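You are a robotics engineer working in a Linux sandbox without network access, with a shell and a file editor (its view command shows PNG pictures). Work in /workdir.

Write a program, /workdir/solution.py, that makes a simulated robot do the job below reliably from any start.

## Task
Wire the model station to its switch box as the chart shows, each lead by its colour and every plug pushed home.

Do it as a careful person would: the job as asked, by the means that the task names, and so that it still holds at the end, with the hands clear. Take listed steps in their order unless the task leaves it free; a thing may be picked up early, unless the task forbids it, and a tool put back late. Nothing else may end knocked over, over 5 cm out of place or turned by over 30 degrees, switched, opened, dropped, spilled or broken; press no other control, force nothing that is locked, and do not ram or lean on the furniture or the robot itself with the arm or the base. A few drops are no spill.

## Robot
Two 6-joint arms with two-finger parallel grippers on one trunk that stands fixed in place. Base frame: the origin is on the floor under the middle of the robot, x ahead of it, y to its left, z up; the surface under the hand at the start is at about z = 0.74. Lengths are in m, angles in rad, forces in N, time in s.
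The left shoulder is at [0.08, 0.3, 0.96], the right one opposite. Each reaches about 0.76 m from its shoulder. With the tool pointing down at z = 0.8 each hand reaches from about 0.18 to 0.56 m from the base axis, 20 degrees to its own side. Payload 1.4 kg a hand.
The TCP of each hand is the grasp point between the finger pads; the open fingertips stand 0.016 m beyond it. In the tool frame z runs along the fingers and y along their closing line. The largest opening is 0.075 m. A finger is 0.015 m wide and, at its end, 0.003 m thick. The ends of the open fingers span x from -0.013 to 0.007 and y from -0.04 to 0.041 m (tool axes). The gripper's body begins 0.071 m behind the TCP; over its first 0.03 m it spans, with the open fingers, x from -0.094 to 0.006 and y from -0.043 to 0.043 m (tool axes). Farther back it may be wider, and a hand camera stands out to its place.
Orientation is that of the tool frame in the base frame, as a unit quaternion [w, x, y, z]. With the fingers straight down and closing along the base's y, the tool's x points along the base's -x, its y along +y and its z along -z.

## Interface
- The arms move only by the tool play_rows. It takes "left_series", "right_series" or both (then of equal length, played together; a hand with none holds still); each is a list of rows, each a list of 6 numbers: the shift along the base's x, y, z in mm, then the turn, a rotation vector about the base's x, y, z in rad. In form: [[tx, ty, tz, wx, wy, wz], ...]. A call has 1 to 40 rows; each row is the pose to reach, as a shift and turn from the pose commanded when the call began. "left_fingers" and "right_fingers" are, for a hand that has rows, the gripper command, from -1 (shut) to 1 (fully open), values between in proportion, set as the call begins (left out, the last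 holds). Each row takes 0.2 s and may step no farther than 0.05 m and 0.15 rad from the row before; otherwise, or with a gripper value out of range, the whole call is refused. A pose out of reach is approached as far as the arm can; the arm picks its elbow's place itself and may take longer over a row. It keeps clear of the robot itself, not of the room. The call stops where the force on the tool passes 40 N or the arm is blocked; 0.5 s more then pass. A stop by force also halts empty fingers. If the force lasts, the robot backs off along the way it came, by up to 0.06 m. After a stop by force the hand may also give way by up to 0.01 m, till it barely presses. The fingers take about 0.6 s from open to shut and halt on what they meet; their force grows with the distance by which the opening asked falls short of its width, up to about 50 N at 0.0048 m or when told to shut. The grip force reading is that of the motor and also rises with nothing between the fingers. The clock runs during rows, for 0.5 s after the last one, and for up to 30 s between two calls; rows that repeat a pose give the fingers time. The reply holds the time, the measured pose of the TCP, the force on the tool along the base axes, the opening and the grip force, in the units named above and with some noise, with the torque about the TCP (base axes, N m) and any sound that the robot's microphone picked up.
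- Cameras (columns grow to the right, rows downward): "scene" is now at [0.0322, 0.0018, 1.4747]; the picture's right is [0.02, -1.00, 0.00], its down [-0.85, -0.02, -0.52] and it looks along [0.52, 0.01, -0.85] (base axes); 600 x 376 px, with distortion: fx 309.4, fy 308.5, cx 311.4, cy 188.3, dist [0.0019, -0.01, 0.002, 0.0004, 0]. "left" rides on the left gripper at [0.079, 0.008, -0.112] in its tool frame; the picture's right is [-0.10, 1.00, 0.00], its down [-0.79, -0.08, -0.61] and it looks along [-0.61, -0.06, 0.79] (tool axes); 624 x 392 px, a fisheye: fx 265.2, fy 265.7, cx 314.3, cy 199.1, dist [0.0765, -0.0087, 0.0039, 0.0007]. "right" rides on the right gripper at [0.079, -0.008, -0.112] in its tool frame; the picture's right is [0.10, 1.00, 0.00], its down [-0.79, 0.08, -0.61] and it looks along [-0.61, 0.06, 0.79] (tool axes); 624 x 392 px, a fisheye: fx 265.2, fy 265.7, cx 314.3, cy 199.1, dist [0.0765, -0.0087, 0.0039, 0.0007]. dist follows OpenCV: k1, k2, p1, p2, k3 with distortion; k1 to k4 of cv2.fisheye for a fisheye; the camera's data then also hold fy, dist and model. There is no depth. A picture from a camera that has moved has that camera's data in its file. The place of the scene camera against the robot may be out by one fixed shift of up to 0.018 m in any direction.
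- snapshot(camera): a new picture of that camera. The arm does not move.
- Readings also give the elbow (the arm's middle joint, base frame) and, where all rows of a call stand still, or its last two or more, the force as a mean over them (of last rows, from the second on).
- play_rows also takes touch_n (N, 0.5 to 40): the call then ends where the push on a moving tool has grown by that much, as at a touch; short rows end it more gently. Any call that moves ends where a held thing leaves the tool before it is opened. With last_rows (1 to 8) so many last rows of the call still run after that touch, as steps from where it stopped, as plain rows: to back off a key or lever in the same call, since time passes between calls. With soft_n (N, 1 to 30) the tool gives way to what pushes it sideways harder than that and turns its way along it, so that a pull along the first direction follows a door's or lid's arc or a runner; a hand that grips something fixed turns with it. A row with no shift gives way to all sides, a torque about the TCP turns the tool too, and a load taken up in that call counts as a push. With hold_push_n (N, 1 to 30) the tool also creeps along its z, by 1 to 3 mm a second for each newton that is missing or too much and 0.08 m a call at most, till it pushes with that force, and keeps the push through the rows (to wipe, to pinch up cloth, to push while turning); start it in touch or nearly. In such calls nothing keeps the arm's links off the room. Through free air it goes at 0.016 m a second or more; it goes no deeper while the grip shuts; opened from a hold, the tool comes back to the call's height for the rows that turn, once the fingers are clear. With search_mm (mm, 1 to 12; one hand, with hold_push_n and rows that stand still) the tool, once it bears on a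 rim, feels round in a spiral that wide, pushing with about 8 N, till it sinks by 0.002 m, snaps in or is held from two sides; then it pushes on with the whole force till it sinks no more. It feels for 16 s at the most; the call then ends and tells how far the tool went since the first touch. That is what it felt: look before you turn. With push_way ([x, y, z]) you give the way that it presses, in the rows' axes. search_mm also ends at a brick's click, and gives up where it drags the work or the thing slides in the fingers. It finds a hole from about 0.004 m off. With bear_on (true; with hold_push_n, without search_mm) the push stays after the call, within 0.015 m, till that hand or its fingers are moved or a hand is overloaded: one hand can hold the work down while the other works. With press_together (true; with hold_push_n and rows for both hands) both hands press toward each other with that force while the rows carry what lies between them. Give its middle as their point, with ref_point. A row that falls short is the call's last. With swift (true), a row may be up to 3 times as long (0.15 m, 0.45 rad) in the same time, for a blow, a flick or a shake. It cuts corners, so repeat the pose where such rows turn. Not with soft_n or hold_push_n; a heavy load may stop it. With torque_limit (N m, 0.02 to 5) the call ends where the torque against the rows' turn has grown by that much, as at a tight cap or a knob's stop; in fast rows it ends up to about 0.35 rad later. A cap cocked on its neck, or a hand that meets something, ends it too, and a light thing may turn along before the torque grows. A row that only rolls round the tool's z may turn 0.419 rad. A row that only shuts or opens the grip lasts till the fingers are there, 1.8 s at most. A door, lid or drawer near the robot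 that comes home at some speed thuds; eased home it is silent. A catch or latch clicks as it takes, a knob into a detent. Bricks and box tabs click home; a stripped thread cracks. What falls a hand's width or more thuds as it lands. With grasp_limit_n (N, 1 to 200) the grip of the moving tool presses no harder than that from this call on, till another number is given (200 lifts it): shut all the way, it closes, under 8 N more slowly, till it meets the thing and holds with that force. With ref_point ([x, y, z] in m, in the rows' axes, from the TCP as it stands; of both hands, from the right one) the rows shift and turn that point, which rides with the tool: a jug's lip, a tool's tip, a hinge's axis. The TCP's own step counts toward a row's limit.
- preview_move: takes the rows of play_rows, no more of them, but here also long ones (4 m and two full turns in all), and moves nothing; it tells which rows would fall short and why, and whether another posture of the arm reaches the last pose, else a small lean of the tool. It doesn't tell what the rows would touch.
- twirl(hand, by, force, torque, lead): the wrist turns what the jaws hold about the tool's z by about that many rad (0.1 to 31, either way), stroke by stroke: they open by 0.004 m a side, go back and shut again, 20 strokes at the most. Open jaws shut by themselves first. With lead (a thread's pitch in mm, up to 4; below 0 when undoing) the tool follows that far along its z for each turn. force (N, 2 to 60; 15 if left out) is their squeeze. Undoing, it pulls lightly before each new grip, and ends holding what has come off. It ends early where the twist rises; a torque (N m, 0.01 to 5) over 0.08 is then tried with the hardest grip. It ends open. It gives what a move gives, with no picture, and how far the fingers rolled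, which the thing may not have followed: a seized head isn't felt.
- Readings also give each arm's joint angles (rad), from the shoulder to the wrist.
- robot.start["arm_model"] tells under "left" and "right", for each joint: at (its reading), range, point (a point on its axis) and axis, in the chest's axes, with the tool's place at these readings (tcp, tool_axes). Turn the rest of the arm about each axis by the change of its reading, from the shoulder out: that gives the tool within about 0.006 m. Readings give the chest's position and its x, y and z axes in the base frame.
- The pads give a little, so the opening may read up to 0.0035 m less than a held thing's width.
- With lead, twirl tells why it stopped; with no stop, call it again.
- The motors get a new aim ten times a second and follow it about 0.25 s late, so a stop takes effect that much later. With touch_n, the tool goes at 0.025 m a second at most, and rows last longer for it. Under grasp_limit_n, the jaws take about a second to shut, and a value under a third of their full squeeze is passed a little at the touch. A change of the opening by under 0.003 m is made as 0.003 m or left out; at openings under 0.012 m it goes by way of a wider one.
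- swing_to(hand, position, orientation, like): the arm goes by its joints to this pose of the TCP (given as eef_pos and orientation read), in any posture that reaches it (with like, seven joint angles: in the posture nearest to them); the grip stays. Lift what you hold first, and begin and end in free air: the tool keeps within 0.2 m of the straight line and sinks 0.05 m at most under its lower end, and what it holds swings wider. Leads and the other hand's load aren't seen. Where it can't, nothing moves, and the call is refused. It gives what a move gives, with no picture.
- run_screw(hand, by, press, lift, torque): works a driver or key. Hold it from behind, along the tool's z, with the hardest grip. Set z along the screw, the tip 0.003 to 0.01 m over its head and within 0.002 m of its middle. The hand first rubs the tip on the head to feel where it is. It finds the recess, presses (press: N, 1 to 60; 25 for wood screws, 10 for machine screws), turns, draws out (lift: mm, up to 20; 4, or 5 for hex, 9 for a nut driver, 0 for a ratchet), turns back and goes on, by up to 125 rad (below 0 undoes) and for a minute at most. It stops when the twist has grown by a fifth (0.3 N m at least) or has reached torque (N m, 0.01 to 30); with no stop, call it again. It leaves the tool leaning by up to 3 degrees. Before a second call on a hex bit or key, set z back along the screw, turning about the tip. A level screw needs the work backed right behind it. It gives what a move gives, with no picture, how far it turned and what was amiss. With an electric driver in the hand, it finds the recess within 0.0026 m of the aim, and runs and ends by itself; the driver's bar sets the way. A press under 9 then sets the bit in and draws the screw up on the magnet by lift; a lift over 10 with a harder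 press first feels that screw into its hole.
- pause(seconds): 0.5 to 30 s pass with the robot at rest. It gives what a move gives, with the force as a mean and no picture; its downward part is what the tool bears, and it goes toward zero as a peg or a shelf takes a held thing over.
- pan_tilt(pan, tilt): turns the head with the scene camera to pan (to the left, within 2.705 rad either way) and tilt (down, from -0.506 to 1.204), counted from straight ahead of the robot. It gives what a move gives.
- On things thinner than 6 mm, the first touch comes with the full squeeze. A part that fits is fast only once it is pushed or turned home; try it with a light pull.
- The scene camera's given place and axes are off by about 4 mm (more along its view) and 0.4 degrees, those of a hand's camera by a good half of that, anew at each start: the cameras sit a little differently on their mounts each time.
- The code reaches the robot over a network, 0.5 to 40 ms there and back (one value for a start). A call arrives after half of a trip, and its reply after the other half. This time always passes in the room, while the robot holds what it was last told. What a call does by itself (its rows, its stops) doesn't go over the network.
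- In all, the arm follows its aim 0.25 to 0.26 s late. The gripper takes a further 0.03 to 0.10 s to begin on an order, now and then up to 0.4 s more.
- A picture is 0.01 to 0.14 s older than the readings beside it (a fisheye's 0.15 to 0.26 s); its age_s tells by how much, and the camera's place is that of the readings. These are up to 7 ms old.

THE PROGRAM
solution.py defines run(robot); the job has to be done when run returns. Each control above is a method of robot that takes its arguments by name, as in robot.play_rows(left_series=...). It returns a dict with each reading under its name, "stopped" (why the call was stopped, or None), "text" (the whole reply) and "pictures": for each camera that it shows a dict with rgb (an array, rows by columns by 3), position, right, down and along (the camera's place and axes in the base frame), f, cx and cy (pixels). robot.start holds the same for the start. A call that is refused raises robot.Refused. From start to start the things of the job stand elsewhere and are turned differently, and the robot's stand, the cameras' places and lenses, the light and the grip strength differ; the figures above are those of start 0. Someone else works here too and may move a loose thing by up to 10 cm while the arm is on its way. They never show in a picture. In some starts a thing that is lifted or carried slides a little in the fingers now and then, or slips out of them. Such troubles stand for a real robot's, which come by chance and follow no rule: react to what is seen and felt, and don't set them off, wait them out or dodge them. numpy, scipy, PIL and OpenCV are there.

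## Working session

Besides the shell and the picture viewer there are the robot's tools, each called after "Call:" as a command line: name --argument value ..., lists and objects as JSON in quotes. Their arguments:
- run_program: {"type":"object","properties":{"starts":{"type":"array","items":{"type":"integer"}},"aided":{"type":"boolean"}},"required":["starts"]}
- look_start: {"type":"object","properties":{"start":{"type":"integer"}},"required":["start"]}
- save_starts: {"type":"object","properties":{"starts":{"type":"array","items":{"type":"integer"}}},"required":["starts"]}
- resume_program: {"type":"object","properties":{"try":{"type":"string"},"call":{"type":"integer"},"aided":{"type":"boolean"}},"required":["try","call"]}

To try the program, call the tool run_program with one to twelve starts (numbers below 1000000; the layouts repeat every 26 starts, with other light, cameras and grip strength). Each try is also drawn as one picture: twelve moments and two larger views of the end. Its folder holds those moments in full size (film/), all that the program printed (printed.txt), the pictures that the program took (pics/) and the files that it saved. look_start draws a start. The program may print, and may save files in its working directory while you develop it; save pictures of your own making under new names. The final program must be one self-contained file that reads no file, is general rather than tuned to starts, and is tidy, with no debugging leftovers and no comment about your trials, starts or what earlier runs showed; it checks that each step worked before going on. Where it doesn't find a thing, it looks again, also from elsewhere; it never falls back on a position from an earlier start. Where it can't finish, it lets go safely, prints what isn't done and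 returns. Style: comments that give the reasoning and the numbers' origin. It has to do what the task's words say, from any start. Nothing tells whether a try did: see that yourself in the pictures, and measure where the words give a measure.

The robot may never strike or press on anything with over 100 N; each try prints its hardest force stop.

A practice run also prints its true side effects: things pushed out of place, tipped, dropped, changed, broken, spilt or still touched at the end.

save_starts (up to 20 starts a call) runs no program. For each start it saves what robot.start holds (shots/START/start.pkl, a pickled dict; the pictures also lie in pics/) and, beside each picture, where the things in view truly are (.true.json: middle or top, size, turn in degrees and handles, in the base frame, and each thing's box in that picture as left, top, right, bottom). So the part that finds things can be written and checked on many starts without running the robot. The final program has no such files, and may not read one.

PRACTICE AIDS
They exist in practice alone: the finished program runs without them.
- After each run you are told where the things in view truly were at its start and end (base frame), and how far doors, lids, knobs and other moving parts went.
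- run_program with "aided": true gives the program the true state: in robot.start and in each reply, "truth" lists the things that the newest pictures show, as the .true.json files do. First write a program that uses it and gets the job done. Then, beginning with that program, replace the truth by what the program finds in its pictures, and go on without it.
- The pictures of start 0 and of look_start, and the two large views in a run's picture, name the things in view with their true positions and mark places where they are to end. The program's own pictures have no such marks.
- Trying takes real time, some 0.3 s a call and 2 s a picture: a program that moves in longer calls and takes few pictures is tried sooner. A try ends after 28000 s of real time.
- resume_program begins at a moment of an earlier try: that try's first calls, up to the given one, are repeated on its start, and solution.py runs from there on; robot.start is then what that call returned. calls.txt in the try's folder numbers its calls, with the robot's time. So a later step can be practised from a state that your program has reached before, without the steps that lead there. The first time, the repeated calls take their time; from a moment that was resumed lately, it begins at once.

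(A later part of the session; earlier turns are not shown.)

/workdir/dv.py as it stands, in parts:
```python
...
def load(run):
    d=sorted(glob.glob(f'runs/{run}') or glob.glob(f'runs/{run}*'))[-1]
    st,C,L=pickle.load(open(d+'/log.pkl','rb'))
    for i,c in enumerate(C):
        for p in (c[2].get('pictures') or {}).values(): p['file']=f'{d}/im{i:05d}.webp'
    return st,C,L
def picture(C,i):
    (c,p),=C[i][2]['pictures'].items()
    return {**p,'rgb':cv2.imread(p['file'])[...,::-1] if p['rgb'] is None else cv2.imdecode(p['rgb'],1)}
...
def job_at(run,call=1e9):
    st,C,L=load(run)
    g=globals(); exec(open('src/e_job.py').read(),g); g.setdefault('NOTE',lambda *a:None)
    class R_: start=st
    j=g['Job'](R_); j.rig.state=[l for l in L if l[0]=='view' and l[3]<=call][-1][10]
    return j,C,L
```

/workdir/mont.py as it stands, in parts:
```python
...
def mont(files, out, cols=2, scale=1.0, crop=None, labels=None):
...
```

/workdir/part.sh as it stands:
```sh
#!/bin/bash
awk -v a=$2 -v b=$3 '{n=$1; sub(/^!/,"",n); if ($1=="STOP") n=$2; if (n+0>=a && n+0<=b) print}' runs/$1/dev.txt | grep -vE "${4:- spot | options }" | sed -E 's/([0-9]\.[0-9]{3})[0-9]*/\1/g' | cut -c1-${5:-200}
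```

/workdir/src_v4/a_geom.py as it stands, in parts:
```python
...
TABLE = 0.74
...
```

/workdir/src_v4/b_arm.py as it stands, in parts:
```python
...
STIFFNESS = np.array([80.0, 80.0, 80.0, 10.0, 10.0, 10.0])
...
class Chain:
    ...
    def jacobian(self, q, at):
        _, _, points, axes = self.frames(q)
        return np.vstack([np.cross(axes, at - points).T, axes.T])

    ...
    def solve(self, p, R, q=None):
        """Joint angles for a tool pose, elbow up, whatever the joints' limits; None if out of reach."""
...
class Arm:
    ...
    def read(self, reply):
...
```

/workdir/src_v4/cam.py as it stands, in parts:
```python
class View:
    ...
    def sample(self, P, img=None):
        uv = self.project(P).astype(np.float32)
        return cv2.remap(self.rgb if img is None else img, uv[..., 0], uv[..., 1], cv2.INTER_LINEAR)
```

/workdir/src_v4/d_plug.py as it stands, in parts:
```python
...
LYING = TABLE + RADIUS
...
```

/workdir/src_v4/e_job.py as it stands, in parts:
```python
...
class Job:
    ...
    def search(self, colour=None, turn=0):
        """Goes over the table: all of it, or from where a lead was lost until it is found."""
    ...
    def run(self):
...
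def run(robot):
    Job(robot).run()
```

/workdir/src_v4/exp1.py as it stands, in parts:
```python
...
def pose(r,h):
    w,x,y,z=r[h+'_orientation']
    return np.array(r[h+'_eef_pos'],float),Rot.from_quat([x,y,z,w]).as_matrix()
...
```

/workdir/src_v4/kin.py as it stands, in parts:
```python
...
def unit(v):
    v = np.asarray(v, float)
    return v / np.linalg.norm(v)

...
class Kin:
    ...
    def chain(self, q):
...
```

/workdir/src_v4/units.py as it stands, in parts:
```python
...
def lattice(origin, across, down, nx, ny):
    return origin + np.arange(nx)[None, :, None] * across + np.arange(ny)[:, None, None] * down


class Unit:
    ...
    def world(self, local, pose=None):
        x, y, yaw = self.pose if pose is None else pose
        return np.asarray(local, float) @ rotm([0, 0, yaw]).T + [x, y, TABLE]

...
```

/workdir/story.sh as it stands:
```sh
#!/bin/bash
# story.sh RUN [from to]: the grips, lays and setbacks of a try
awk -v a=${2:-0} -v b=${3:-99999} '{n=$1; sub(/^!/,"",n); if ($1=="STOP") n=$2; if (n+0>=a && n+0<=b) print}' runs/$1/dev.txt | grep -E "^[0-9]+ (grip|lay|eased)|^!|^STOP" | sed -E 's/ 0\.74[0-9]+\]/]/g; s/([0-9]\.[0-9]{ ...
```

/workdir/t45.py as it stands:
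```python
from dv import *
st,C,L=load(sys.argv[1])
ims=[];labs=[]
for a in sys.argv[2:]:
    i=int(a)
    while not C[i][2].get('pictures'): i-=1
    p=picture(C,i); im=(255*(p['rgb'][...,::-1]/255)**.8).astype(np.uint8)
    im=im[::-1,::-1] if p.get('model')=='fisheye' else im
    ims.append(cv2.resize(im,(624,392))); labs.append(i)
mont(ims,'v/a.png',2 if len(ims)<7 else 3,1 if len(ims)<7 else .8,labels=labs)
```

```bash
cd /workdir && cat > t65.py <<'E'
# aimed beds of hoists vs where the twin was next gripped
import re,glob,sys,numpy as np
for d in sorted(glob.glob(f'runs/{sys.argv[1]}*')):
    L=open(d+'/dev.txt').read().split('\n'); hoist=False
    for i,l in enumerate(L):
        if re.match(r'\d+ grip',l): hoist='hoist' in l; g=l; 
        m=re.match(r'(\d+) bed \((\w+) 1\) \(\[(\S+) (\S+) \S+\] (\S+)\) (\S+)',l)
        if m and hoist:
            hoist=False
            n=next(((k,x) for k,x in enumerate(L[i:],i) if re.match(rf'\d+ grip \(\w+ \d\) {m[2]}',x)),None)
            if not n: continue
            k=re.search(r'(True|False) \[(\S+) (\S+) \S+\] (\S+) \((\d+)',n[1])
            pl=next((x for x in L[n[0]:n[0]+4] if re.match(r'\d+ plug',x)),''); pit=re.search(r'\] \[\S+ (\S+)\]',pl)
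            a=np.array([float(m[3]),float(m[4])]); b=np.array([float(k[2]),float(k[3])]); y=np.radians(float(m[5])); e=(b-a)*1000
            print(d[-2:],m[1],m[2][:3],'tilt',re.search(r'\[(\S+)',g)[1][:2],a.round(2),m[5][:4],'cost',m[6][:3],'err',e.round(),'al/side',round(e@[np.cos(y),np.sin(y)]),round(e@[-np.sin(y),np.cos(y)]),'dyaw',round(float(k[4])-float(m[5])),'crowd',k[5],k[1][0],'pitch',pit and pit[1])
E
python t65.py 019; python t45.py 019_start34 597 655 658 1004
```

```text
26 357 red tilt 35 [0.45 0.35] 66.2 cost 0.4 err [-6. -0.] al/side -3 5 dyaw -13 crowd 0 T pitch 2.8
26 596 blu tilt 35 [0.47 0.23] 62.8 cost 2.5 err [ -6. -21.] al/side -21 -4 dyaw -15 crowd 0 T pitch -17.6
28 144 pur tilt 35 [ 0.56 -0.2 ] -38 cost 0.3 err [-26.  25.] al/side -36 4 dyaw 8 crowd 0 T pitch 0.3
28 765 blu tilt 35 [0.43 0.34] 67.6 cost 0.9 err [-28. -18.] al/side -27 19 dyaw -18 crowd 0 T pitch -7.2
29 387 ora tilt 7. [ 0.3  -0.33] -88. cost 0.2 err [ 7. 13.] al/side -13 7 dyaw 22 crowd 0 T pitch 5.1
29 578 red tilt 15 [0.28 0.24] 91.6 cost 0.5 err [ -4. -11.] al/side -11 4 dyaw -35 crowd 0 T pitch 2.8
29 801 blu tilt 15 [0.32 0.14] 79.2 cost 1.0 err [14. 29.] al/side 31 -9 dyaw -34 crowd 5 T pitch -8.4
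30 341 red tilt 35 [0.4  0.36] 75.8 cost 0.7 err [  2. -10.] al/side -9 -4 dyaw -16 crowd 0 T pitch -0.3
30 553 blu tilt 35 [0.42 0.24] 71.7 cost 0.7 err [-19. -11.] al/side -17 15 dyaw -14 crowd 0 T pitch -4.9
34 225 ora tilt 0. [ 0.24 -0.33] -89. cost 0.2 err [-5.  8.] al/side -8 -5 dyaw 25 crowd 0 T pitch 3.8
34 360 red tilt 0. [0.43 0.28] 44.8 cost 1.4 err [-16. -27.] al/side -31 -8 dyaw -8 crowd 0 T pitch -0.5
34 505 yel tilt 0. [0.27 0.27] 81.1 cost 0.1 err [ -0. -10.] al/side -10 -1 dyaw -27 crowd 0 T pitch 3.7
34 611 blu tilt 0. [0.27 0.17] 80.4 cost 3.2 err [ 4. -8.] al/side -7 -5 dyaw -30 crowd 12 F pitch -40.2
40 206 bla tilt 15 [ 0.35 -0.37] -67. cost 0.0 err [13. -8.] al/side 12 9 dyaw 25 crowd 0 T pitch 4.6
40 261 ora tilt 15 [ 0.27 -0.37] -92. cost 0.2 err [-10.  13.] al/side -12 -10 dyaw 25 crowd 0 T pitch 4.5
40 398 red tilt 25 [0.45 0.15] 37.5 cost 0.8 err [16. -1.] al/side 12 -11 dyaw -14 crowd 0 T pitch 2.3
40 604 blu tilt 15 [0.29 0.13] 87.6 cost 2.5 err [  9. -14.] al/side -14 -10 dyaw -24 crowd 0 T pitch 4.3
42 112 pur tilt 0. [ 0.43 -0.22] -38. cost 0.0 err [-9. 26.] al/side -23 16 dyaw 21 crowd 0 T pitch 4.0
42 276 ora tilt 0. [ 0.37 -0.2 ] -58. cost 0.3 err [-8. 10.] al/side -13 -2 dyaw 19 crowd 0 T pitch 3.8
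44 94 pur tilt 15 [ 0.46 -0.44] -41. cost 0.0 err [-17.  32.] al/side -34 13 dyaw 21 crowd 0 T pitch 2.1
44 589 blu tilt 25 [0.37 0.09] 70.7 cost 1.2 err [ -1. -18.] al/side -18 -5 dyaw -74 crowd 1 T pitch 4.2
47 645 red tilt 7. [0.52 0.36] 40.8 cost 0.3 err [6. 9.] al/side 11 3 dyaw -11 crowd 0 T pitch 4.5
47 805 yel tilt 35 [0.48 0.43] 68.6 cost 0.1 err [-16.  -5.] al/side -11 13 dyaw -14 crowd 0 T pitch 4.3
47 909 blu tilt 35 [0.5  0.35] 65.0 cost 0.4 err [-23. -22.] al/side -29 11 dyaw -18 crowd 0 T pitch -12.4
```

View /workdir/v/a.png

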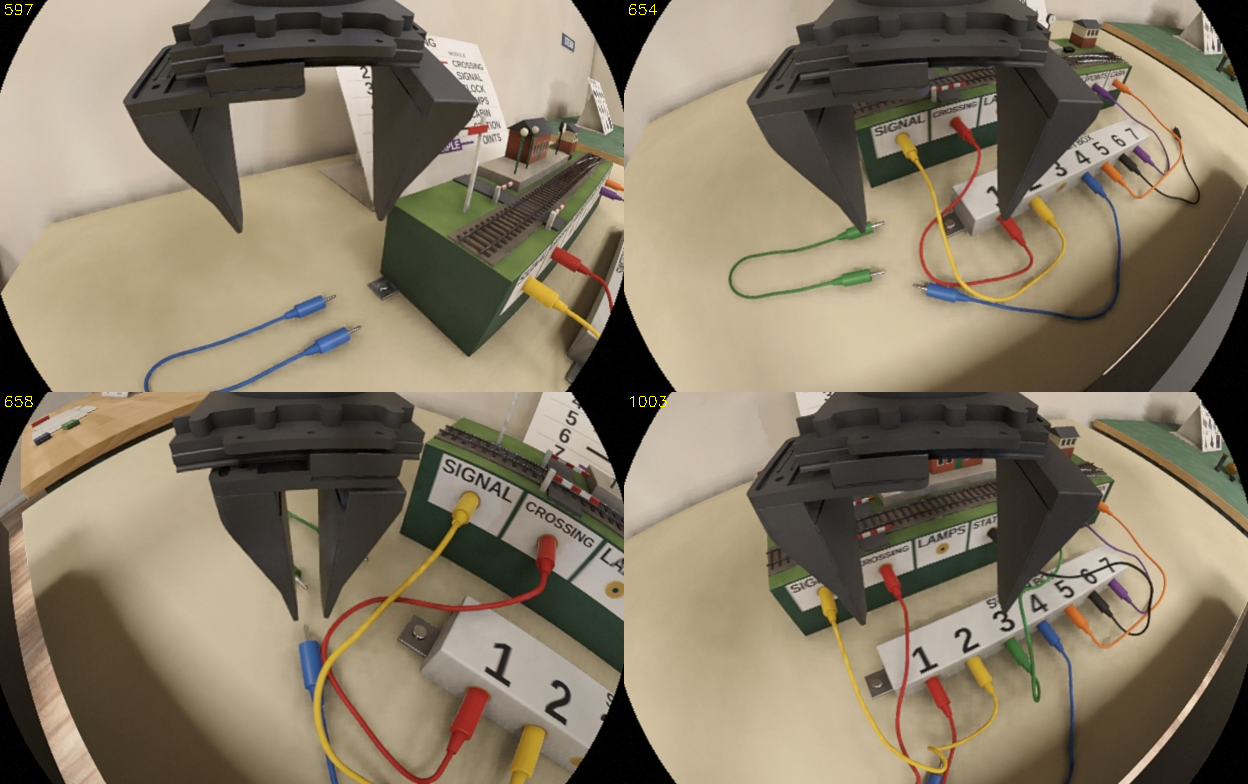

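```bash
cd /workdir && ./part.sh 019_start34 655 701 " spot | options | grip " 170; for s in 28 47; do echo == $s; ./story.sh 019_start$s | grep -v " in " | cut -c1-105 ; done
```

```text
657 hover [0.278 0.169 0.746] [0.699 0.715 -0.000] 0.633
659 plug [0.277 0.168 0.756] [43.3 -40.2] -2.114 0.819 (([0.309 -0.050 0.758] 90) ([0.283 0.163 0.746] 90))
666 down [0.5 -0.9 7.0] [-0.1 1.6 11.8]
!666 blue1: a finger has landed on something
671 hover [0.273 0.162 0.746] [0.700 0.714 0.000] 0.416
673 plug [0.276 0.166 0.740] [48.4 -18.3] -9.15 0.486 (([0.309 -0.050 0.758] 90) ([0.283 0.163 0.746] 90))
680 down [2.6 -1.2 7.8] [-1.8 -0.8 19.3]
!680 blue1: a finger has landed on something
685 hover [0.278 0.170 0.746] [0.670 0.741 -0.000] 0.524
687 plug [0.278 0.169 0.754] [44.1 -42.2] -4.941 0.907 (([0.309 -0.050 0.758] 90) ([0.283 0.163 0.746] 90))
694 down [-0.1 -0.6 13.6] [-2.2 1.3 14.7]
!694 blue1: a finger has landed on something
699 hover [0.278 0.169 0.746] [0.616 0.787 0.000] 0.485
701 plug [0.286 0.181 0.733] [55.3 -3.3] -12.9 0.418 (([0.309 -0.050 0.758] 90) ([0.283 0.163 0.746] 90))
!701 blue1: the plug is not where it was
== 28
52 grip (purple 0) orange right body [35 0 0] R [0.400 -0.100] 107 (0 0 2 3 0 0) 
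79 grip (purple 0) orange right body [35 0 0] R [0.364 -0.115] 99 (0 0 0 1 0 0) 
105 grip (purple 0) black right body [35 0 0] R [0.474 -0.113] 75 (0 0 0 0 0 0) 
131 grip (purple 0) purple right body [35 0 0] D [0.546 -0.190] 110 (0 0 1 2 0 0) hoist
186 grip (purple 1) purple right body [35 0 0] D [0.531 -0.172] -30 (0 0 0 1 12 12) 
!195 purple1: the arm was stopped
200 grip (purple 1) purple right body [35 0 0] D [0.529 -0.171] -33 (0 0 0 0 12 12) 
255 grip (black 0) black right body [35 0 0] D [0.463 -0.150] 75 (0 0 0 0 0 0) 
311 grip (orange 0) orange right body [35 0 0] D [0.371 -0.153] 99 (0 0 3 4 0 0) 
364 grip (orange 1) orange right body [35 0 0] D [0.425 -0.110] 23 (6 10 9 7 6 5) 
446 grip (red 0) green left body [35 0 0] R [0.455 0.330] -94 (0 0 0 1 0 0) 
473 grip (red 0) green left body [35 0 -180] R [0.419 0.335] -102 (0 0 0 1 0 0) 
503 grip (red 0) red left body [31 0 10] D [0.296 0.328] -99 (0 0 1 1 0 0) 
590 grip (red 1) red left body [35 0 0] D [0.351 0.303] 28 (0 0 1 2 0 0) 
639 grip (yellow 0) yellow left body [15 0 20] D [0.384 0.419] -109 (0 0 1 1 0 0) 
692 grip (yellow 1) yellow left body [35 0 0] D [0.406 0.385] 47 (0 0 0 1 0 0) 
741 grip (blue 0) blue left body [35 10 0] D [0.599 0.403] -84 (0 0 0 1 0 0) hoist
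!743 blue0: out of reach
745 grip (blue 0) blue left body [35 10 20] D [0.638 0.410] -82 (0 0 0 2 0 0) hoist
!749 blue0: the plug lies out of this grip's reach
752 grip (blue 0) blue left body [35 10 0] D [0.599 0.403] -84 (0 0 0 1 0 0) hoist
807 grip (blue 1) blue left body [35 0 0] D [0.406 0.323] 50 (0 0 0 1 12 12) 
869 grip (green 0) green left body [7 0 10] D [0.472 0.426] -104 (0 0 0 1 0 0) 
947 grip (green 1) green left body [35 0 0] D [0.437 0.346] 52 (0 0 1 2 0 0) 
1000 grip (black 1) black right pin [0 10 0] R [0.520 -0.128] -88 (12 12 0 0 12 12) 
!1002 black1: the plug is not where it was
1005 grip (black 1) black right pin [0 10 0] R [0.517 -0.124] -79 (12 12 0 2 12 11) 
!1017 black1: the fingers do not hold the plug by its pin (0 m)
1021 grip (black 1) black right pin [0 10 0] R [0.518 -0.128] -93 (12 12 0 0 12 12) 
!1023 black1: the plug is not where it was
1023 grip (black 1) black right cord 0.004 [0 10 0] R [0.508 -0.134] -55 (9 8 6 0 3 0) 
!1034 black1: a finger has landed on something
1056 grip (black 1) black right cord [0 -20 -180] R [0.509 -0.129] -63 (11 7 0 0 0 0) 
!1068 black1: a finger has landed on something
1071 grip (black 1) black right cord [0 -20 -180] R [0.507 -0.124] -66 (11 6 2 2 0 0) 
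!1082 black1: a finger has landed on something
1104 grip (black 1) black right pin [0 10 -20] R [0.508 -0.124] -65 (12 9 1 1 0 0) 
!1117 black1: the fingers do not hold the plug by its pin (0 m)
1121 grip (black 1) black right cord [15 20 -10] R [0.510 -0.114] -63 (12 10 12 12 0 0) 
!1123 black1: the plug is not where it was
1144 grip (black 1) black right cord [0 -20 170] R [0.511 -0.118] -62 (12 12 9 9 0 1) 
!1156 black1: a finger has landed on something
!seated 13 unsure set() missing {('black', 1)} 24 12 1205
== 47
52 grip (purple 0) orange right body [35 0 0] R [0.446 -0.090] 94 (0 0 2 3 0 0) 
80 grip (purple 0) orange right body [35 0 0] R [0.400 -0.111] 70 (0 0 1 1 0 0) 
108 grip (purple 0) purple right body [35 0 0] D [0.561 -0.165] 74 (0 0 1 2 0 0) 
163 grip (purple 1) purple right body [35 0 0] D [0.524 -0.187] -35 (0 0 0 0 7 11) 
232 grip (black 0) black right body [35 0 0] D [0.458 -0.159] 104 (0 0 0 0 0 0) 
285 grip (orange 0) orange right body [35 0 0] D [0.389 -0.148] 68 (0 0 6 2 0 0) 
337 grip (orange 1) orange right body [35 0 0] D [0.436 -0.104] 3 (6 7 10 12 1 2) 
!478 orange1: the pin does not find the hole
494 grip (orange 1) black right body [35 0 0] R [0.539 -0.085] -28 (0 0 0 0 0 0) 
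526 grip (orange 1) orange right body [35 0 0] D [0.507 -0.114] 11 (0 0 2 3 4 5) 
575 grip (red 0) green left body [35 0 -180] R [0.453 0.318] -99 (0 0 0 1 0 0) 
603 grip (red 0) green left body [35 0 0] R [0.409 0.327] -82 (0 0 0 1 0 0) 
632 grip (red 0) red left body [7 0 20] D [0.390 0.408] -114 (0 0 12 12 10 12) hoist
743 grip (red 1) red left body [35 0 0] D [0.528 0.364] 30 (0 0 2 3 0 0) 
792 grip (yellow 0) yellow left body [35 0 10] D [0.491 0.411] -91 (0 0 1 2 0 0) hoist
848 grip (yellow 1) yellow left body [35 0 0] D [0.464 0.428] 55 (0 0 0 1 0 0) 
896 grip (blue 0) blue left body [35 10 10] D [0.639 0.447] -60 (0 0 0 2 0 0) hoist
953 grip (blue 1) blue left body [35 0 0] D [0.480 0.332] 47 (0 0 0 0 12 12) 
1008 grip (green 0) green left pin [0 0 -180] R [0.351 0.340] -124 (12 12 0 0 12 12) 
1036 grip (green 0) green left body [35 0 0] D [0.366 0.342] -83 (0 0 0 1 0 0) 
1087 grip (green 1) green left body [35 0 0] D [0.419 0.327] 53 (8 9 0 1 12 12) 
1177 grip (black 1) black right cord 0.004 [0 20 0] R [0.565 -0.078] -82 (9 2 12 4 0 0) 
!1179 black1: the plug is not where it was
!1220 black1: the plug cannot be reached
1239 grip (black 1) black right cord 0.004 [0 20 0] R [0.565 -0.079] -83 (12 6 12 8 0 0) 
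!1241 black1: the plug is not where it was
!1263 black1: the plug cannot be reached
1302 grip (black 1) black right cord 0.004 [0 20 0] R [0.565 -0.079] -82 (12 4 12 10 0 0) 
!1304 black1: the plug is not where it was
!1325 black1: the plug cannot be reached
1391 grip (black 1) black right pin 0.004 [0 30 0] R [0.565 -0.079] -84 (12 5 9 2 0 0) 
!1394 black1: the plug is not where it was
!1415 black1: the plug cannot be reached
1509 grip (black 1) black right cord 0.004 [0 20 0] R [0.565 -0.079] -85 (12 10 10 2 1 0) 
!1512 black1: the plug is not where it was
!seated 13 unsure set() missing {('black', 1)} 20 10 1585
```

```bash
cd /workdir && cat > t66.py <<'E'
# top-down rectified views: t66.py RUN:call ... ; window around box end
from dv import *
ims=[];labs=[];cache={}
for a in sys.argv[1:]:
    if ':' in a: run,a=a.split(':')
    if run not in cache: cache[run]=load(run)
    st,C,L=cache[run]; l=[l for l in L if l[0]=='view' and l[3]<=int(a)][-1]
    v=View(picture(C,l[3])); v.p,v.R=l[4],l[5]
    d=l[6][1]@unit([-.25,0,1]); c=v.p+d*(TABLE-v.p[2])/d[2]
    pts=lattice(np.r_[c[:2]+.17,LYING],np.array([0,-.001,0]),np.array([-.001,0,0]),340,340)
    ims.append((255*(v.sample(v.rgb,pts)[...,::-1]/255)**.7).astype(np.uint8)); labs.append(f'{run[-2:]}:{l[3]} c={c[0]:.2f},{c[1]:.2f}')
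mont(ims,'v/a.png',4,1,labels=labs)
E
python t66.py 019_start28:52 255 311 364 1000 1104 019_start47:232 285 337 494 526 1177
```

```text
(no output)
```

View /workdir/v/a.png

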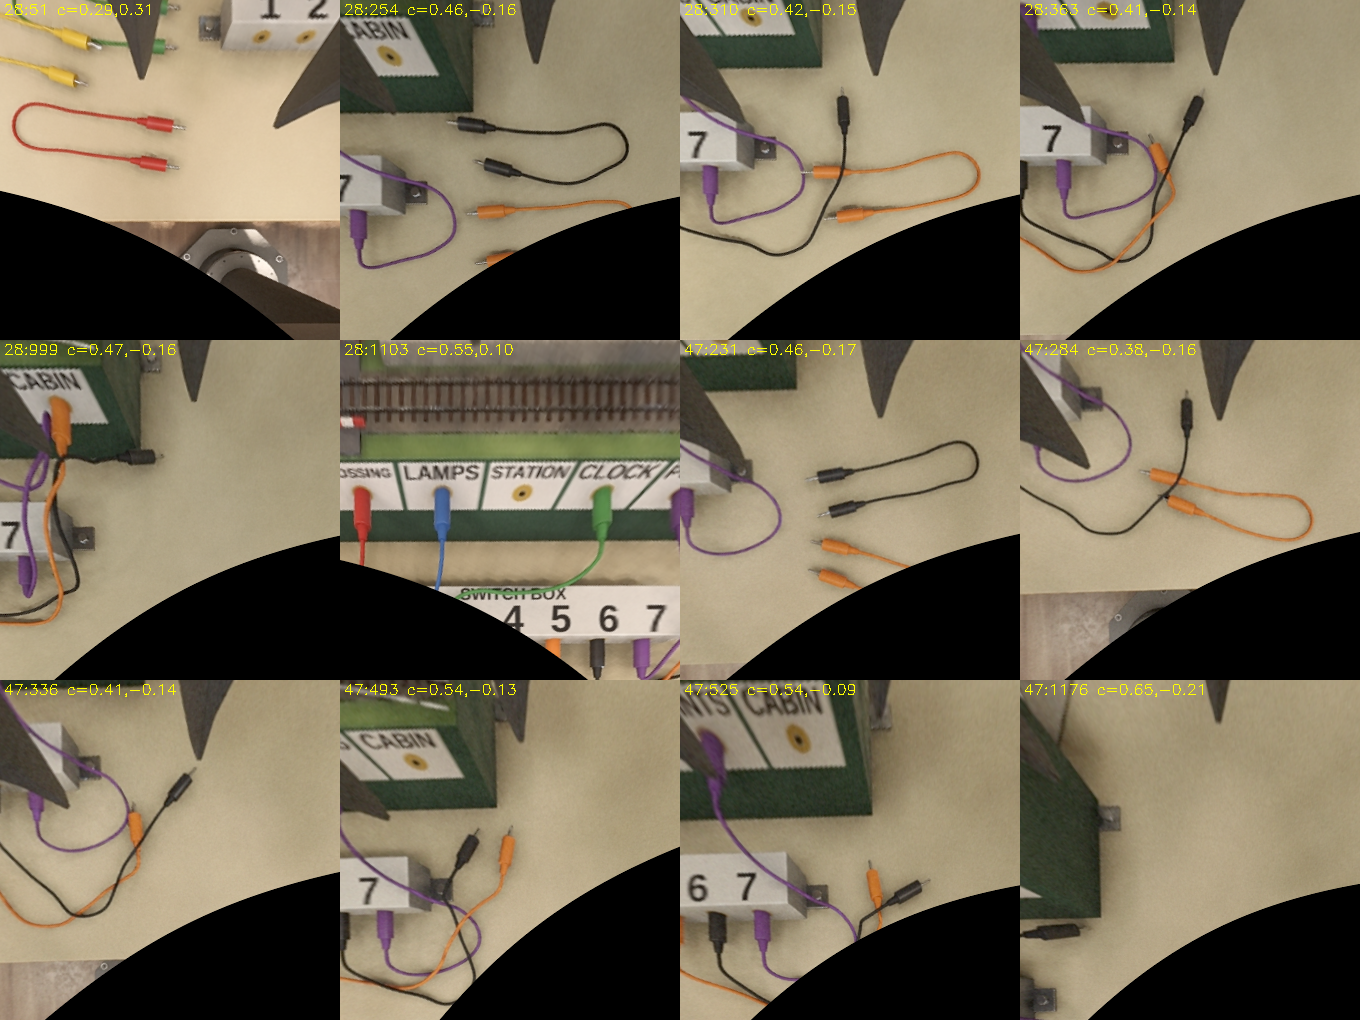

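```bash
cd /workdir && cat > t67.py <<'E'
# view of the box front from the inspect pictures at the end
from dv import *
ims=[];labs=[]
for run in sys.argv[1:]:
    upto=1e9
    if ':' in run: run,upto=run.split(':')
    j,C,L=job_at(run); b=j.rig.box
    V=[l for l in L if l[0]=='view' and l[3]<=float(upto) and l[7]>.06][-7:]
    c=b.world([-.05,-.02,0.02])
    def q(l):
        d=unit(c-l[4]); return -d[2]+(d@l[5][:,2])
    l=max(V,key=q); v=View(picture(C,l[3])); v.p,v.R=l[4],l[5]
    pts=b.world(lattice(np.array([.13,.22,.025]),np.array([0,-.001,0]),np.array([-.001,0,0]),450,250))
    ims.append((255*(v.sample(v.rgb,pts)[...,::-1]/255)**.7).astype(np.uint8)); labs.append(f'{run[-3:]}:{l[3]}')
mont(ims,'v/a.png',3,1,labels=labs)
E
python t67.py 019_start26 019_start29 019_start30 019_start34 019_start40 019_start44; ls runs/019_start26/film
```

```text
00_0s.png
01_37s.png
02_82s.png
03_146s.png
04_203s.png
05_281s.png
06_385s.png
07_529s.png
08_685s.png
09_845s.png
10_988s.png
11_1126s.png
```

View /workdir/v/a.png

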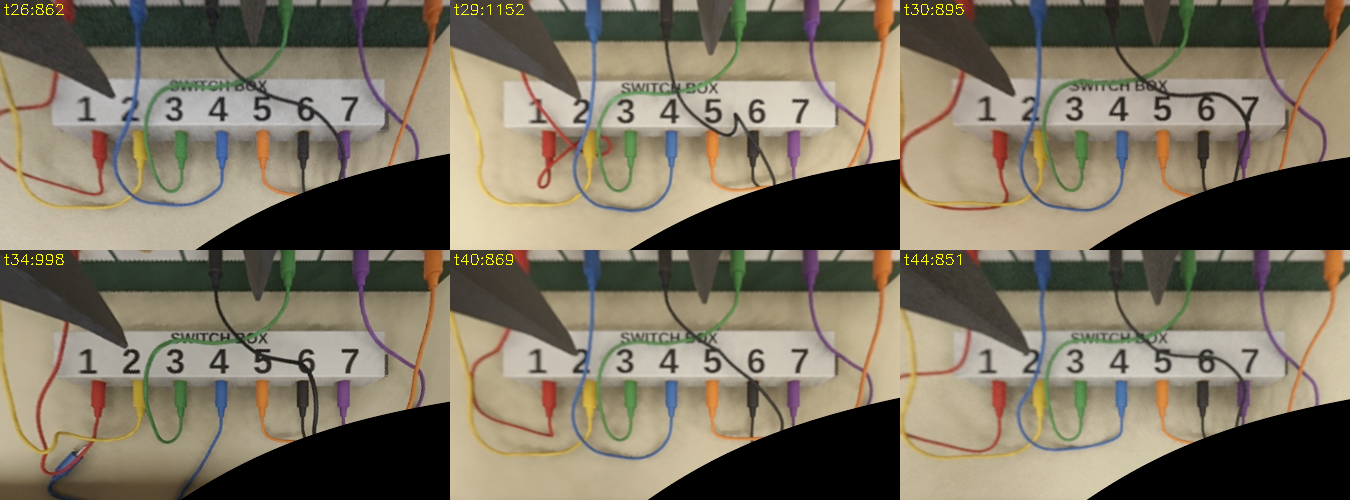

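```bash
cd /workdir && cat > t68.py <<'E'
# per start: pokes/snap force/headroom per insertion ; inspection outs
import re,glob,sys,numpy as np
I={}
for d in sorted(glob.glob(f'runs/{sys.argv[1]}*')):
    out=[];pk=0;f=None
    for l in open(d+'/dev.txt'):
        w=l.split()
        if len(w)<2: continue
        if w[1]=='grip': name=w[2][1:4]+w[3][0]; pk=0
        if w[1]=='poke': pk+=1
        if w[1]=='push': f=w[2]
        if w[1]=='eased':
            h=float(w[-1]); sn='snap' in l
            if pk!=1 or not sn or h<1 or int(f)>17: out.append(f"{name}:p{pk},{f}{'' if sn else 'x'}"+(f",h{h:.0f}" if h<2 else ''))
            pk=0
        m=re.match(r'\d+ inspect (\w+) (\d) \[(\S+) .*\] (\S+) (\w+)',l)
        if m and float(m[4])>.4: I.setdefault((m[1],m[2]),[]).append((float(m[3]),float(m[4])))
    print(d.split('start')[1],' '.join(out))
if len(sys.argv)>2:
  for k in sorted(I): A=np.array(I[k]); print(k,np.sort(A[:,0]).round(1),A[:,1].min())
E
python t68.py 019 1; ./part.sh 019_start28 186 196 " spot | options | grip " 170
```

```text
26 red0:p2,20 red1:p3,14 yel1:p1,18
28 pur1:p1,21 ora1:p3,19x ora1:p0,19 red0:p1,17x red0:p0,18x red0:p0,19 blu1:p1,18x blu1:p0,18 gre0:p3,14
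29 pur1:p7,18x pur1:p0,18 ora0:p1,18 red0:p2,14 yel0:p1,20 blu0:p1,20 blu1:p1,22x,h2 blu1:p0,23x blu1:p0,23x blu1:p0,23x bla1:p1,20x bla1:p0,20x bla1:p0,11 bla1:p0,14
30 pur1:p1,18x pur1:p0,18 blu1:p5,20x blu1:p0,20x blu1:p0,22
34 pur1:p1,18 red0:p1,17,h0 red0:p0,20x
40 ora0:p1,18
42 
44 
45 
47 pur1:p1,20x pur1:p0,19 red0:p2,16x red0:p0,17x red0:p0,18x red0:p0,18x gre1:p1,20 bla1:p0,14
('black', '0') [-1.  -0.8 -0.7 -0.3 -0.2 -0.1 -0.1  0.1  0.1  0.2  0.2  0.4  0.5  0.7] 0.726
('black', '1') [0.9 1.2 1.2 1.4 1.4 1.5 1.7 1.9 2.3 3.3 3.9] 0.8737
('blue', '0') [-0.6 -0.5 -0.5 -0.4 -0.3 -0.3 -0.3 -0.3 -0.2 -0.2 -0.2 -0.2 -0.2 -0. ] 0.9932
('blue', '1') [1.3 1.3 1.4 1.5 1.6 1.6 1.7 1.7 1.7 2.7 5.3 5.5 5.5 5.5 5.6 5.6 5.7 7.4
 7.7 7.7] 0.7407
('green', '0') [-0.6 -0.5 -0.4 -0.4 -0.4 -0.3 -0.3 -0.3 -0.3 -0.2 -0.2 -0.2 -0.1 -0.1] 0.9421
('green', '1') [-3.7 -3.5 -3.  -2.8 -2.8 -2.7 -2.5 -2.  -1.6 -1.5 -1.4 -1.3 -1.  -1. ] 0.54
('orange', '0') [-1.1 -1.  -0.9 -0.2 -0.2 -0.1 -0.1  0.1  0.2  0.2  0.2  0.2  0.3  0.5] 0.8951
('orange', '1') [-0.9 -0.3 -0.3 -0.2 -0.2 -0.2 -0.2 -0.1 -0.1 -0.1 -0.   0.1  0.1  0.2] 0.7899
('purple', '0') [-1.4 -1.3 -1.  -0.8 -0.8 -0.7 -0.7 -0.7 -0.7 -0.7 -0.6 -0.5 -0.5 -0.4] 0.9
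('purple', '1') [-0.8 -0.5 -0.5 -0.5 -0.5 -0.4 -0.4 -0.3 -0.2 -0.2 -0.1 -0.1 -0.1  0.5] 0.9757
('red', '0') [-0.8 -0.6 -0.5 -0.5 -0.5 -0.5 -0.5 -0.4 -0.4 -0.4 -0.3 -0.2  0.1  2.7
  2.8  3.   3.1  3.1  3.3  3.4  3.6  3.6  3.7] 0.8384
('red', '1') [-0.4 -0.4 -0.3 -0.2  0.1  0.2  0.5  0.8  0.8  0.8  0.8  0.9  1.   1.7] 0.8837
('yellow', '0') [-0.8 -0.6 -0.4 -0.3  0.2  0.2  0.2  0.3  0.4  0.4  0.5  0.6  0.7  1.9
  3.6  3.8  7.   9.8 10.1] 0.4924
('yellow', '1') [-0.   0.1  0.1  0.2  0.2  0.2  0.3  0.3  0.4  0.4  0.4  0.5  0.6  0.7] 0.7937
188 hover [0.532 -0.170 0.746] [0.874 -0.484 0.000] 0.985
190 plug [0.535 -0.170 0.743] [-29.2 0.3] -2.886 0.929 
STOP 195 ['stopped in row 2 (right hand): the force on the tool passed its limit at 40 N (the readings are from after the stop); the commanded pose is now the measured on
!195 purple1: the arm was stopped
```

```bash
cd /workdir && awk '/grip \(blue 1\)/{p=1} /grip \(green 0\)/{p=0} p' runs/019_start29/dev.txt | grep -E "touch|poke|push|eased|inspect" | sed -E 's/([0-9]\.[0-9]{2})[0-9]*/\1/g' | cut -c1-110; grep -E "inspect (blue|black) 1" runs/019_start29/dev.txt | tail -14 | cut -c1-60;  echo; awk '/grip \(red 0\) red/{p=1} /grip \(red 1\)/{p=0} p' runs/019_start47/dev.txt | grep -E "touch|poke|push|eased|inspect" | sed -E 's/([0-9]\.[0-9]{2})[0-9]*/\1/g' | cut -c1-110;  grep -E "inspect red 0" runs/019_start47/dev.txt | tail -4 | cut -c1-60; ./part.sh 019_start47 1550 1585 "inspect" 100
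```

```text
875 touch [4.2 15.9 1.5] [-6.6 2.3 0.6]
889 poke [0.00 0.00] [-1.7 0.1 -0.4] [5.3 1.5 1.5] [7.0 2.6 1.5] 0.34 [-8.9 1.8 -0.1]
890 push 11 22 [7.1 3.3 1.5] [-14.5 1.1 -0.7] 
891 push 14 22 [7.3 3.9 1.6] [-18.4 3.2 0.2] 
892 push 17 22 [7.4 4.4 1.5] [-20.0 -0.4 -0.1] 
893 push 20 22 [7.1 4.6 1.3] [-24.5 3.1 0.7] 
894 push 22 22 [7.1 5.2 1.6] [-24.9 0.6 0.2] 
895 eased [7.0 1.1 1.8] 0.01  1.6
901 push 11 23 [10.0 3.2 0.4] [-13.1 3.0 0.3] 
902 push 14 23 [11.0 3.7 0.6] [-10.7 -2.0 3.1] 
903 push 17 23 [10.8 4.5 0.1] [-16.9 1.1 1.5] 
904 push 20 23 [10.8 4.6 0.1] [-22.0 1.7 3.2] 
905 push 23 23 [10.8 5.4 0.0] [-22.6 -1.3 4.6] 
906 eased [11.0 1.4 0.6] 0.01  6.4
910 inspect blue 1 [7.7 -0.7 -0.0] 0.74 True
912 inspect blue 1 [7.4 -0.7 0.0] 0.90 True
914 inspect blue 1 [7.7 -0.1 0.0] 0.85 True
925 push 11 23 [8.3 3.8 0.1] [-10.7 1.0 3.0] 
926 push 14 23 [8.9 4.5 0.4] [-13.0 -0.4 3.7] 
927 push 17 23 [8.8 5.4 0.3] [-21.9 3.1 3.1] 
928 push 20 23 [8.9 5.7 0.5] [-20.2 0.4 2.9] 
929 push 23 23 [8.8 6.2 0.5] [-23.9 1.3 3.3] 
930 eased [8.9 2.4 0.5] 0.01  5.3
935 push 11 23 [9.5 3.1 0.2] [-11.9 2.4 0.7] 
936 push 14 23 [10.1 3.5 0.5] [-14.4 1.7 0.4] 
937 push 17 23 [10.0 4.1 0.5] [-17.3 -0.9 0.7] 
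938 push 20 23 [10.6 4.4 0.6] [-15.8 -6.1 0.8] 
939 push 23 23 [10.2 5.1 0.2] [-26.6 3.8 2.7] 
940 eased [10.5 1.0 0.2] 0.01  5.8
944 inspect blue 1 [5.5 -0.3 -0.0] 0.82 True
910 inspect blue 1 [7.7 -0.7 -0.0] 0.7407 True
912 inspect blue 1 [7.4 -0.7 0.0] 0.9043 True
914 inspect blue 1 [7.7 -0.1 0.0] 0.8552 True
944 inspect blue 1 [5.5 -0.3 -0.0] 0.8251 True
1121 inspect black 1 [3.3 0.4 0.1] 0.9333 True
1123 inspect black 1 [3.9 0.2 0.0] 0.9422 True
1125 inspect black 1 [2.3 0.1 0.1] 0.9527 True
1151 inspect black 1 [1.9 0.0 0.0] 0.9083 True
1155 inspect blue 1 [5.6 -0.1 0.1] 0.8644 True
1157 inspect blue 1 [5.6 0.1 0.1] 0.9072 True
1159 inspect blue 1 [5.5 -0.1 0.1] 0.9182 True

666 touch [0.8 -14.8 0.3] [-5.1 -0.8 1.8]
679 poke [0.00 0.00] [0.07 -0.20 0.43] [1.9 1.1 0.3] [1.9 1.1 0.3] 1.06 [-4.9 -1.4 1.2]
690 poke [0.00 -1.00] [-0.04 -0.09 -0.33] [4.0 0.6 1.3] [8.2 0.8 1.6] 1.06 [-6.7 0.5 0.7]
691 push 11 16 [9.4 0.9 1.5] [-13.9 -0.3 1.4] 
692 push 14 16 [9.8 1.5 1.2] [-22.4 1.1 -0.2] 
693 push 16 16 [9.9 1.3 1.3] [-18.7 0.3 -0.4] 
694 eased [9.8 0.1 0.7] 0.01  6.5
700 push 11 17 [10.2 2.4 0.4] [-13.1 1.5 0.4] 
701 push 14 17 [10.3 2.5 0.5] [-15.0 1.4 0.0] 
702 push 17 17 [10.7 2.5 0.6] [-19.6 0.8 0.1] 
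703 eased [10.4 1.7 -0.2] 0.01  7.4
707 inspect red 0 [3.6 -0.1 -0.1] 0.92 True
709 inspect red 0 [3.0 0.3 0.0] 0.85 True
711 inspect red 0 [3.7 -0.0 -0.0] 0.93 True
725 push 11 18 [10.8 1.3 0.3] [-13.7 0.4 2.3] 
726 push 14 18 [10.8 1.3 0.4] [-14.9 0.5 1.6] 
727 push 18 18 [11.4 1.5 0.3] [-18.1 0.9 2.0] 
728 eased [10.8 -0.4 0.0] 0.01  8.4
734 push 11 18 [11.2 1.9 0.2] [-11.9 -0.7 0.1] 
735 push 14 18 [11.1 2.1 0.1] [-13.9 0.2 -0.8] 
736 push 18 18 [11.2 2.0 0.5] [-18.7 1.5 2.0] 
737 eased [11.1 0.9 -0.2] 0.01  7.1
741 inspect red 0 [3.1 -0.0 0.0] 0.92 True
1527 inspect red 0 [2.8 0.3 -0.0] 0.8437 True
1529 inspect red 0 [3.4 0.1 -0.0] 0.9283 True
1566 inspect red 0 [-0.4034 0.0592 0.0109] 0.9071 True
1582 inspect red 0 [-0.3207 -0.0273 0.0053] 0.9147 True
```

```bash
cd /workdir && ./part.sh 019_start47 1529 1566 "xxx" 110 | grep -v inspect; ./part.sh 019_start29 1159 1184 "xxx" 110| grep -v inspect; cat > t69.py <<'E'
# joints, lags and forces during calls a..b
from dv import *
j,C,L=job_at(sys.argv[1],int(sys.argv[3]))
for l in L:
    if l[0]=='move' and int(sys.argv[2])<=l[4]+1<=int(sys.argv[3]):
        a=j.arms[l[1]=='right']; r=C[l[4]][2]; p,R=a.pose(l[3])
        W=np.linalg.solve(a.chain.jacobian(l[3],p).T,STIFFNESS*(l[2]-l[3]))
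        print(l[4]+1,(p*1000).round(1),'yaw/tilt/lean',np.degrees([np.arctan2(-R[0,1],R[1,1]),np.arctan2(R[0,2],-R[2,2]),R[2,1]]).round(1),'W',W[:3].round(0),W[3:].round(2),r[l[1]+'_finger_gap'])
E
python t69.py 019_start29 884 906; python t69.py 019_start29 1168 1180; python t69.py 019_start28 191 196; python t66.py 019_start29:910 912 1121 1151 1155 019_start47:707 709 1566
```

```text
1544 push 11 19 [11.6 -0.5 0.4] [-10.2 2.0 2.0] 
1545 push 14 19 [13.7 -0.7 -0.2] [-22.8 -14.0 2.0] : snap
1547 eased [13.4 1.3 0.1] 0.011 : snap 8.8
1174 push 11 23 [9.6 2.9 -0.1] [-11.8 1.4 0.6] 
1175 push 14 23 [13.1 3.5 -0.1] [-13.7 1.8 1.1] : snap
1177 eased [13.0 0.9 -0.4] 0.011 : snap 6.1
884 [436.9  22.8 807.4] yaw/tilt/lean [ 2.2 34.9  0.4] W [ 1. -1. -0.] [ 0.1   0.09 -0.02] 0.0112
885 [437.9  22.4 807.6] yaw/tilt/lean [ 1.9 34.6 -0. ] W [ 1. -1. -0.] [0.31 0.22 0.11] 0.0112
886 [438.6  22.6 807.7] yaw/tilt/lean [ 1.9 34.7 -0. ] W [ 4. -4. -0.] [0.8  0.83 0.38] 0.0112
887 [442.   22.2 809.2] yaw/tilt/lean [ 1.9 35.  -0. ] W [ 4. -3. -0.] [0.78 0.82 0.38] 0.0112
888 [447.   24.7 809.8] yaw/tilt/lean [ 2.1 35.7  0.5] W [ 6. -1. -0.] [0.28 0.29 0.19] 0.0112
889 [449.7  26.5 810.3] yaw/tilt/lean [ 1.8 35.5  0.8] W [13. -4.  0.] [0.77 1.13 0.55] 0.0112
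890 [450.7  27.6 810.7] yaw/tilt/lean [ 1.8 35.5  0.9] W [16. -3.  0.] [0.67 1.12 0.49] 0.0112
891 [451.9  28.6 811.1] yaw/tilt/lean [ 1.8 35.6  1. ] W [19. -3. -0.] [0.62 0.99 0.49] 0.0112
892 [453.   29.5 811.4] yaw/tilt/lean [ 2.  35.6  1.2] W [20. -1. -1.] [0.13 0.34 0.2 ] 0.0112
893 [453.6  30.1 811.5] yaw/tilt/lean [ 2.1 35.9  1.3] W [24. -2. -0.] [0.37 0.73 0.35] 0.0112
894 [454.3  31.  812.1] yaw/tilt/lean [ 2.1 35.9  1.4] W [25. -1. -1.] [0.19 0.37 0.28] 0.0112
895 [447.2  24.  809.7] yaw/tilt/lean [ 1.6 35.3 -0.1] W [0. 2. 1.] [-0.36  0.12 -0.14] 0.0112
896 [447.   24.2 809.4] yaw/tilt/lean [ 1.9 35.2 -0.1] W [-1.  3.  0.] [-0.67 -0.25 -0.37] 0.0203
897 [444.8  22.1 808.4] yaw/tilt/lean [ 2.  35.1 -0.3] W [-0. -0. -0.] [ 0.02 -0.09 -0.  ] 0.0203
898 [443.2  23.5 807.2] yaw/tilt/lean [ 2.  34.9 -0.1] W [ 1. -2. -0.] [0.43 0.34 0.22] 0.0203
899 [443.1  23.4 807.2] yaw/tilt/lean [ 2.  34.9 -0.1] W [ 2. -3. -1.] [0.71 0.62 0.37] 0.0203
900 [442.4  22.1 807.1] yaw/tilt/lean [ 2.  34.6 -0.2] W [ 0. -1. -1.] [0.19 0.01 0.06] 0.0112
901 [448.8  26.8 808.4] yaw/tilt/lean [ 2.3 35.4  0.8] W [12. -1. -1.] [0.27 0.05 0.2 ] 0.0112
902 [450.8  27.8 809.1] yaw/tilt/lean [ 2.1 35.3  1.4] W [14.  0. -2.] [-0.17 -0.31  0.01] 0.0112
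903 [451.5  29.  809. ] yaw/tilt/lean [ 2.1 35.4  1.5] W [20. -2. -1.] [0.34 0.34 0.34] 0.0112
904 [452.5  29.7 809.4] yaw/tilt/lean [ 1.8 35.4  1.8] W [20.  0. -2.] [-0.15 -0.31  0.14] 0.0112
905 [453.5  30.9 809.6] yaw/tilt/lean [ 1.9 35.6  1.9] W [25. -1. -1.] [0.19 0.09 0.39] 0.0112
906 [446.2  24.2 807.3] yaw/tilt/lean [ 0.8 35.   0.5] W [-3.  4. -0.] [-1.01 -0.73 -0.33] 0.0112
1168 [444.2  23.4 805. ] yaw/tilt/lean [ 2.2 34.7  0.1] W [-4.  5. -1.] [-1.05 -1.34 -0.66] 0.0192
1169 [444.7  23.2 805.6] yaw/tilt/lean [ 1.9 34.9  0.1] W [-3.  3. -1.] [-0.76 -0.95 -0.46] 0.0192
1170 [444.4  22.9 805.6] yaw/tilt/lean [ 1.9 34.9  0.1] W [-2.  3. -0.] [-0.59 -0.63 -0.35] 0.0192
1171 [444.8  23.3 805.8] yaw/tilt/lean [ 1.9 34.9  0.1] W [-2.  2.  0.] [-0.37 -0.35 -0.21] 0.0192
1172 [444.5  23.2 805.8] yaw/tilt/lean [ 1.9 34.9  0.1] W [-0.  0.  1.] [-0.1   0.04 -0.04] 0.0192
1173 [444.5  23.1 806.1] yaw/tilt/lean [ 1.9 34.7  0.1] W [-2.  2.  0.] [-0.39 -0.38 -0.21] 0.0112
1174 [449.2  27.6 807.4] yaw/tilt/lean [ 1.8 35.   1.1] W [ 7.  4. -0.] [-0.89 -1.04 -0.35] 0.0112
1175 [453.6  28.7 807.6] yaw/tilt/lean [ 2.  35.3  1.1] W [ 8.  6. -0.] [-1.32 -1.67 -0.59] 0.0112
1176 [455.1  30.  808.1] yaw/tilt/lean [ 2.  35.3  1.3] W [16.  3. -0.] [-0.63 -0.71 -0.17] 0.0112
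1177 [449.   24.4 805.6] yaw/tilt/lean [ 1.6 34.9  0.1] W [-3.  5.  0.] [-0.95 -0.84 -0.48] 0.0112
1178 [449.1  24.7 805.6] yaw/tilt/lean [ 1.6 34.9  0.1] W [-3.  4.  0.] [-0.85 -0.76 -0.42] 0.0222
1179 [448.2  23.7 841.1] yaw/tilt/lean [ 1.4 34.4  0.2] W [-3.  4.  1.] [-0.77 -0.78 -0.39] 0.0222
1180 [369.   77.8 878.1] yaw/tilt/lean [-19.8   0.2   0.2] W [-3.  3. -1.] [-0.67 -0.8  -0.05] 0.075
191 [ 523.2 -168.7  777.3] yaw/tilt/lean [-28.7  30.7  -1.1] W [ 2.  1. -6.] [-0.21 -0.35  0.04] 0.0274
192 [ 521.5 -169.5  773.3] yaw/tilt/lean [-28.8  30.3  -1.5] W [ 4.  2. -8.] [-0.4  -0.06 -0.1 ] 0.0274
193 [ 521.4 -169.3  772.9] yaw/tilt/lean [-28.8  30.3  -1.5] W [ 5.  2. -9.] [-0.45 -0.02 -0.16] 0.0274
194 [ 521.1 -169.3  771.4] yaw/tilt/lean [-28.9  30.3  -1.5] W [  7.   3. -11.] [-0.54  0.06 -0.2 ] 0.0274
195 [ 521.1 -172.5  757.4] yaw/tilt/lean [-29.6  30.3  -1.8] W [ 5.  3. -7.] [-0.34  0.21 -0.18] 0.0281
196 [ 519.9 -173.2  790.7] yaw/tilt/lean [-29.6  29.9  -2.2] W [-2. -1.  3.] [ 0.18 -0.07  0.05] 0.0281
```

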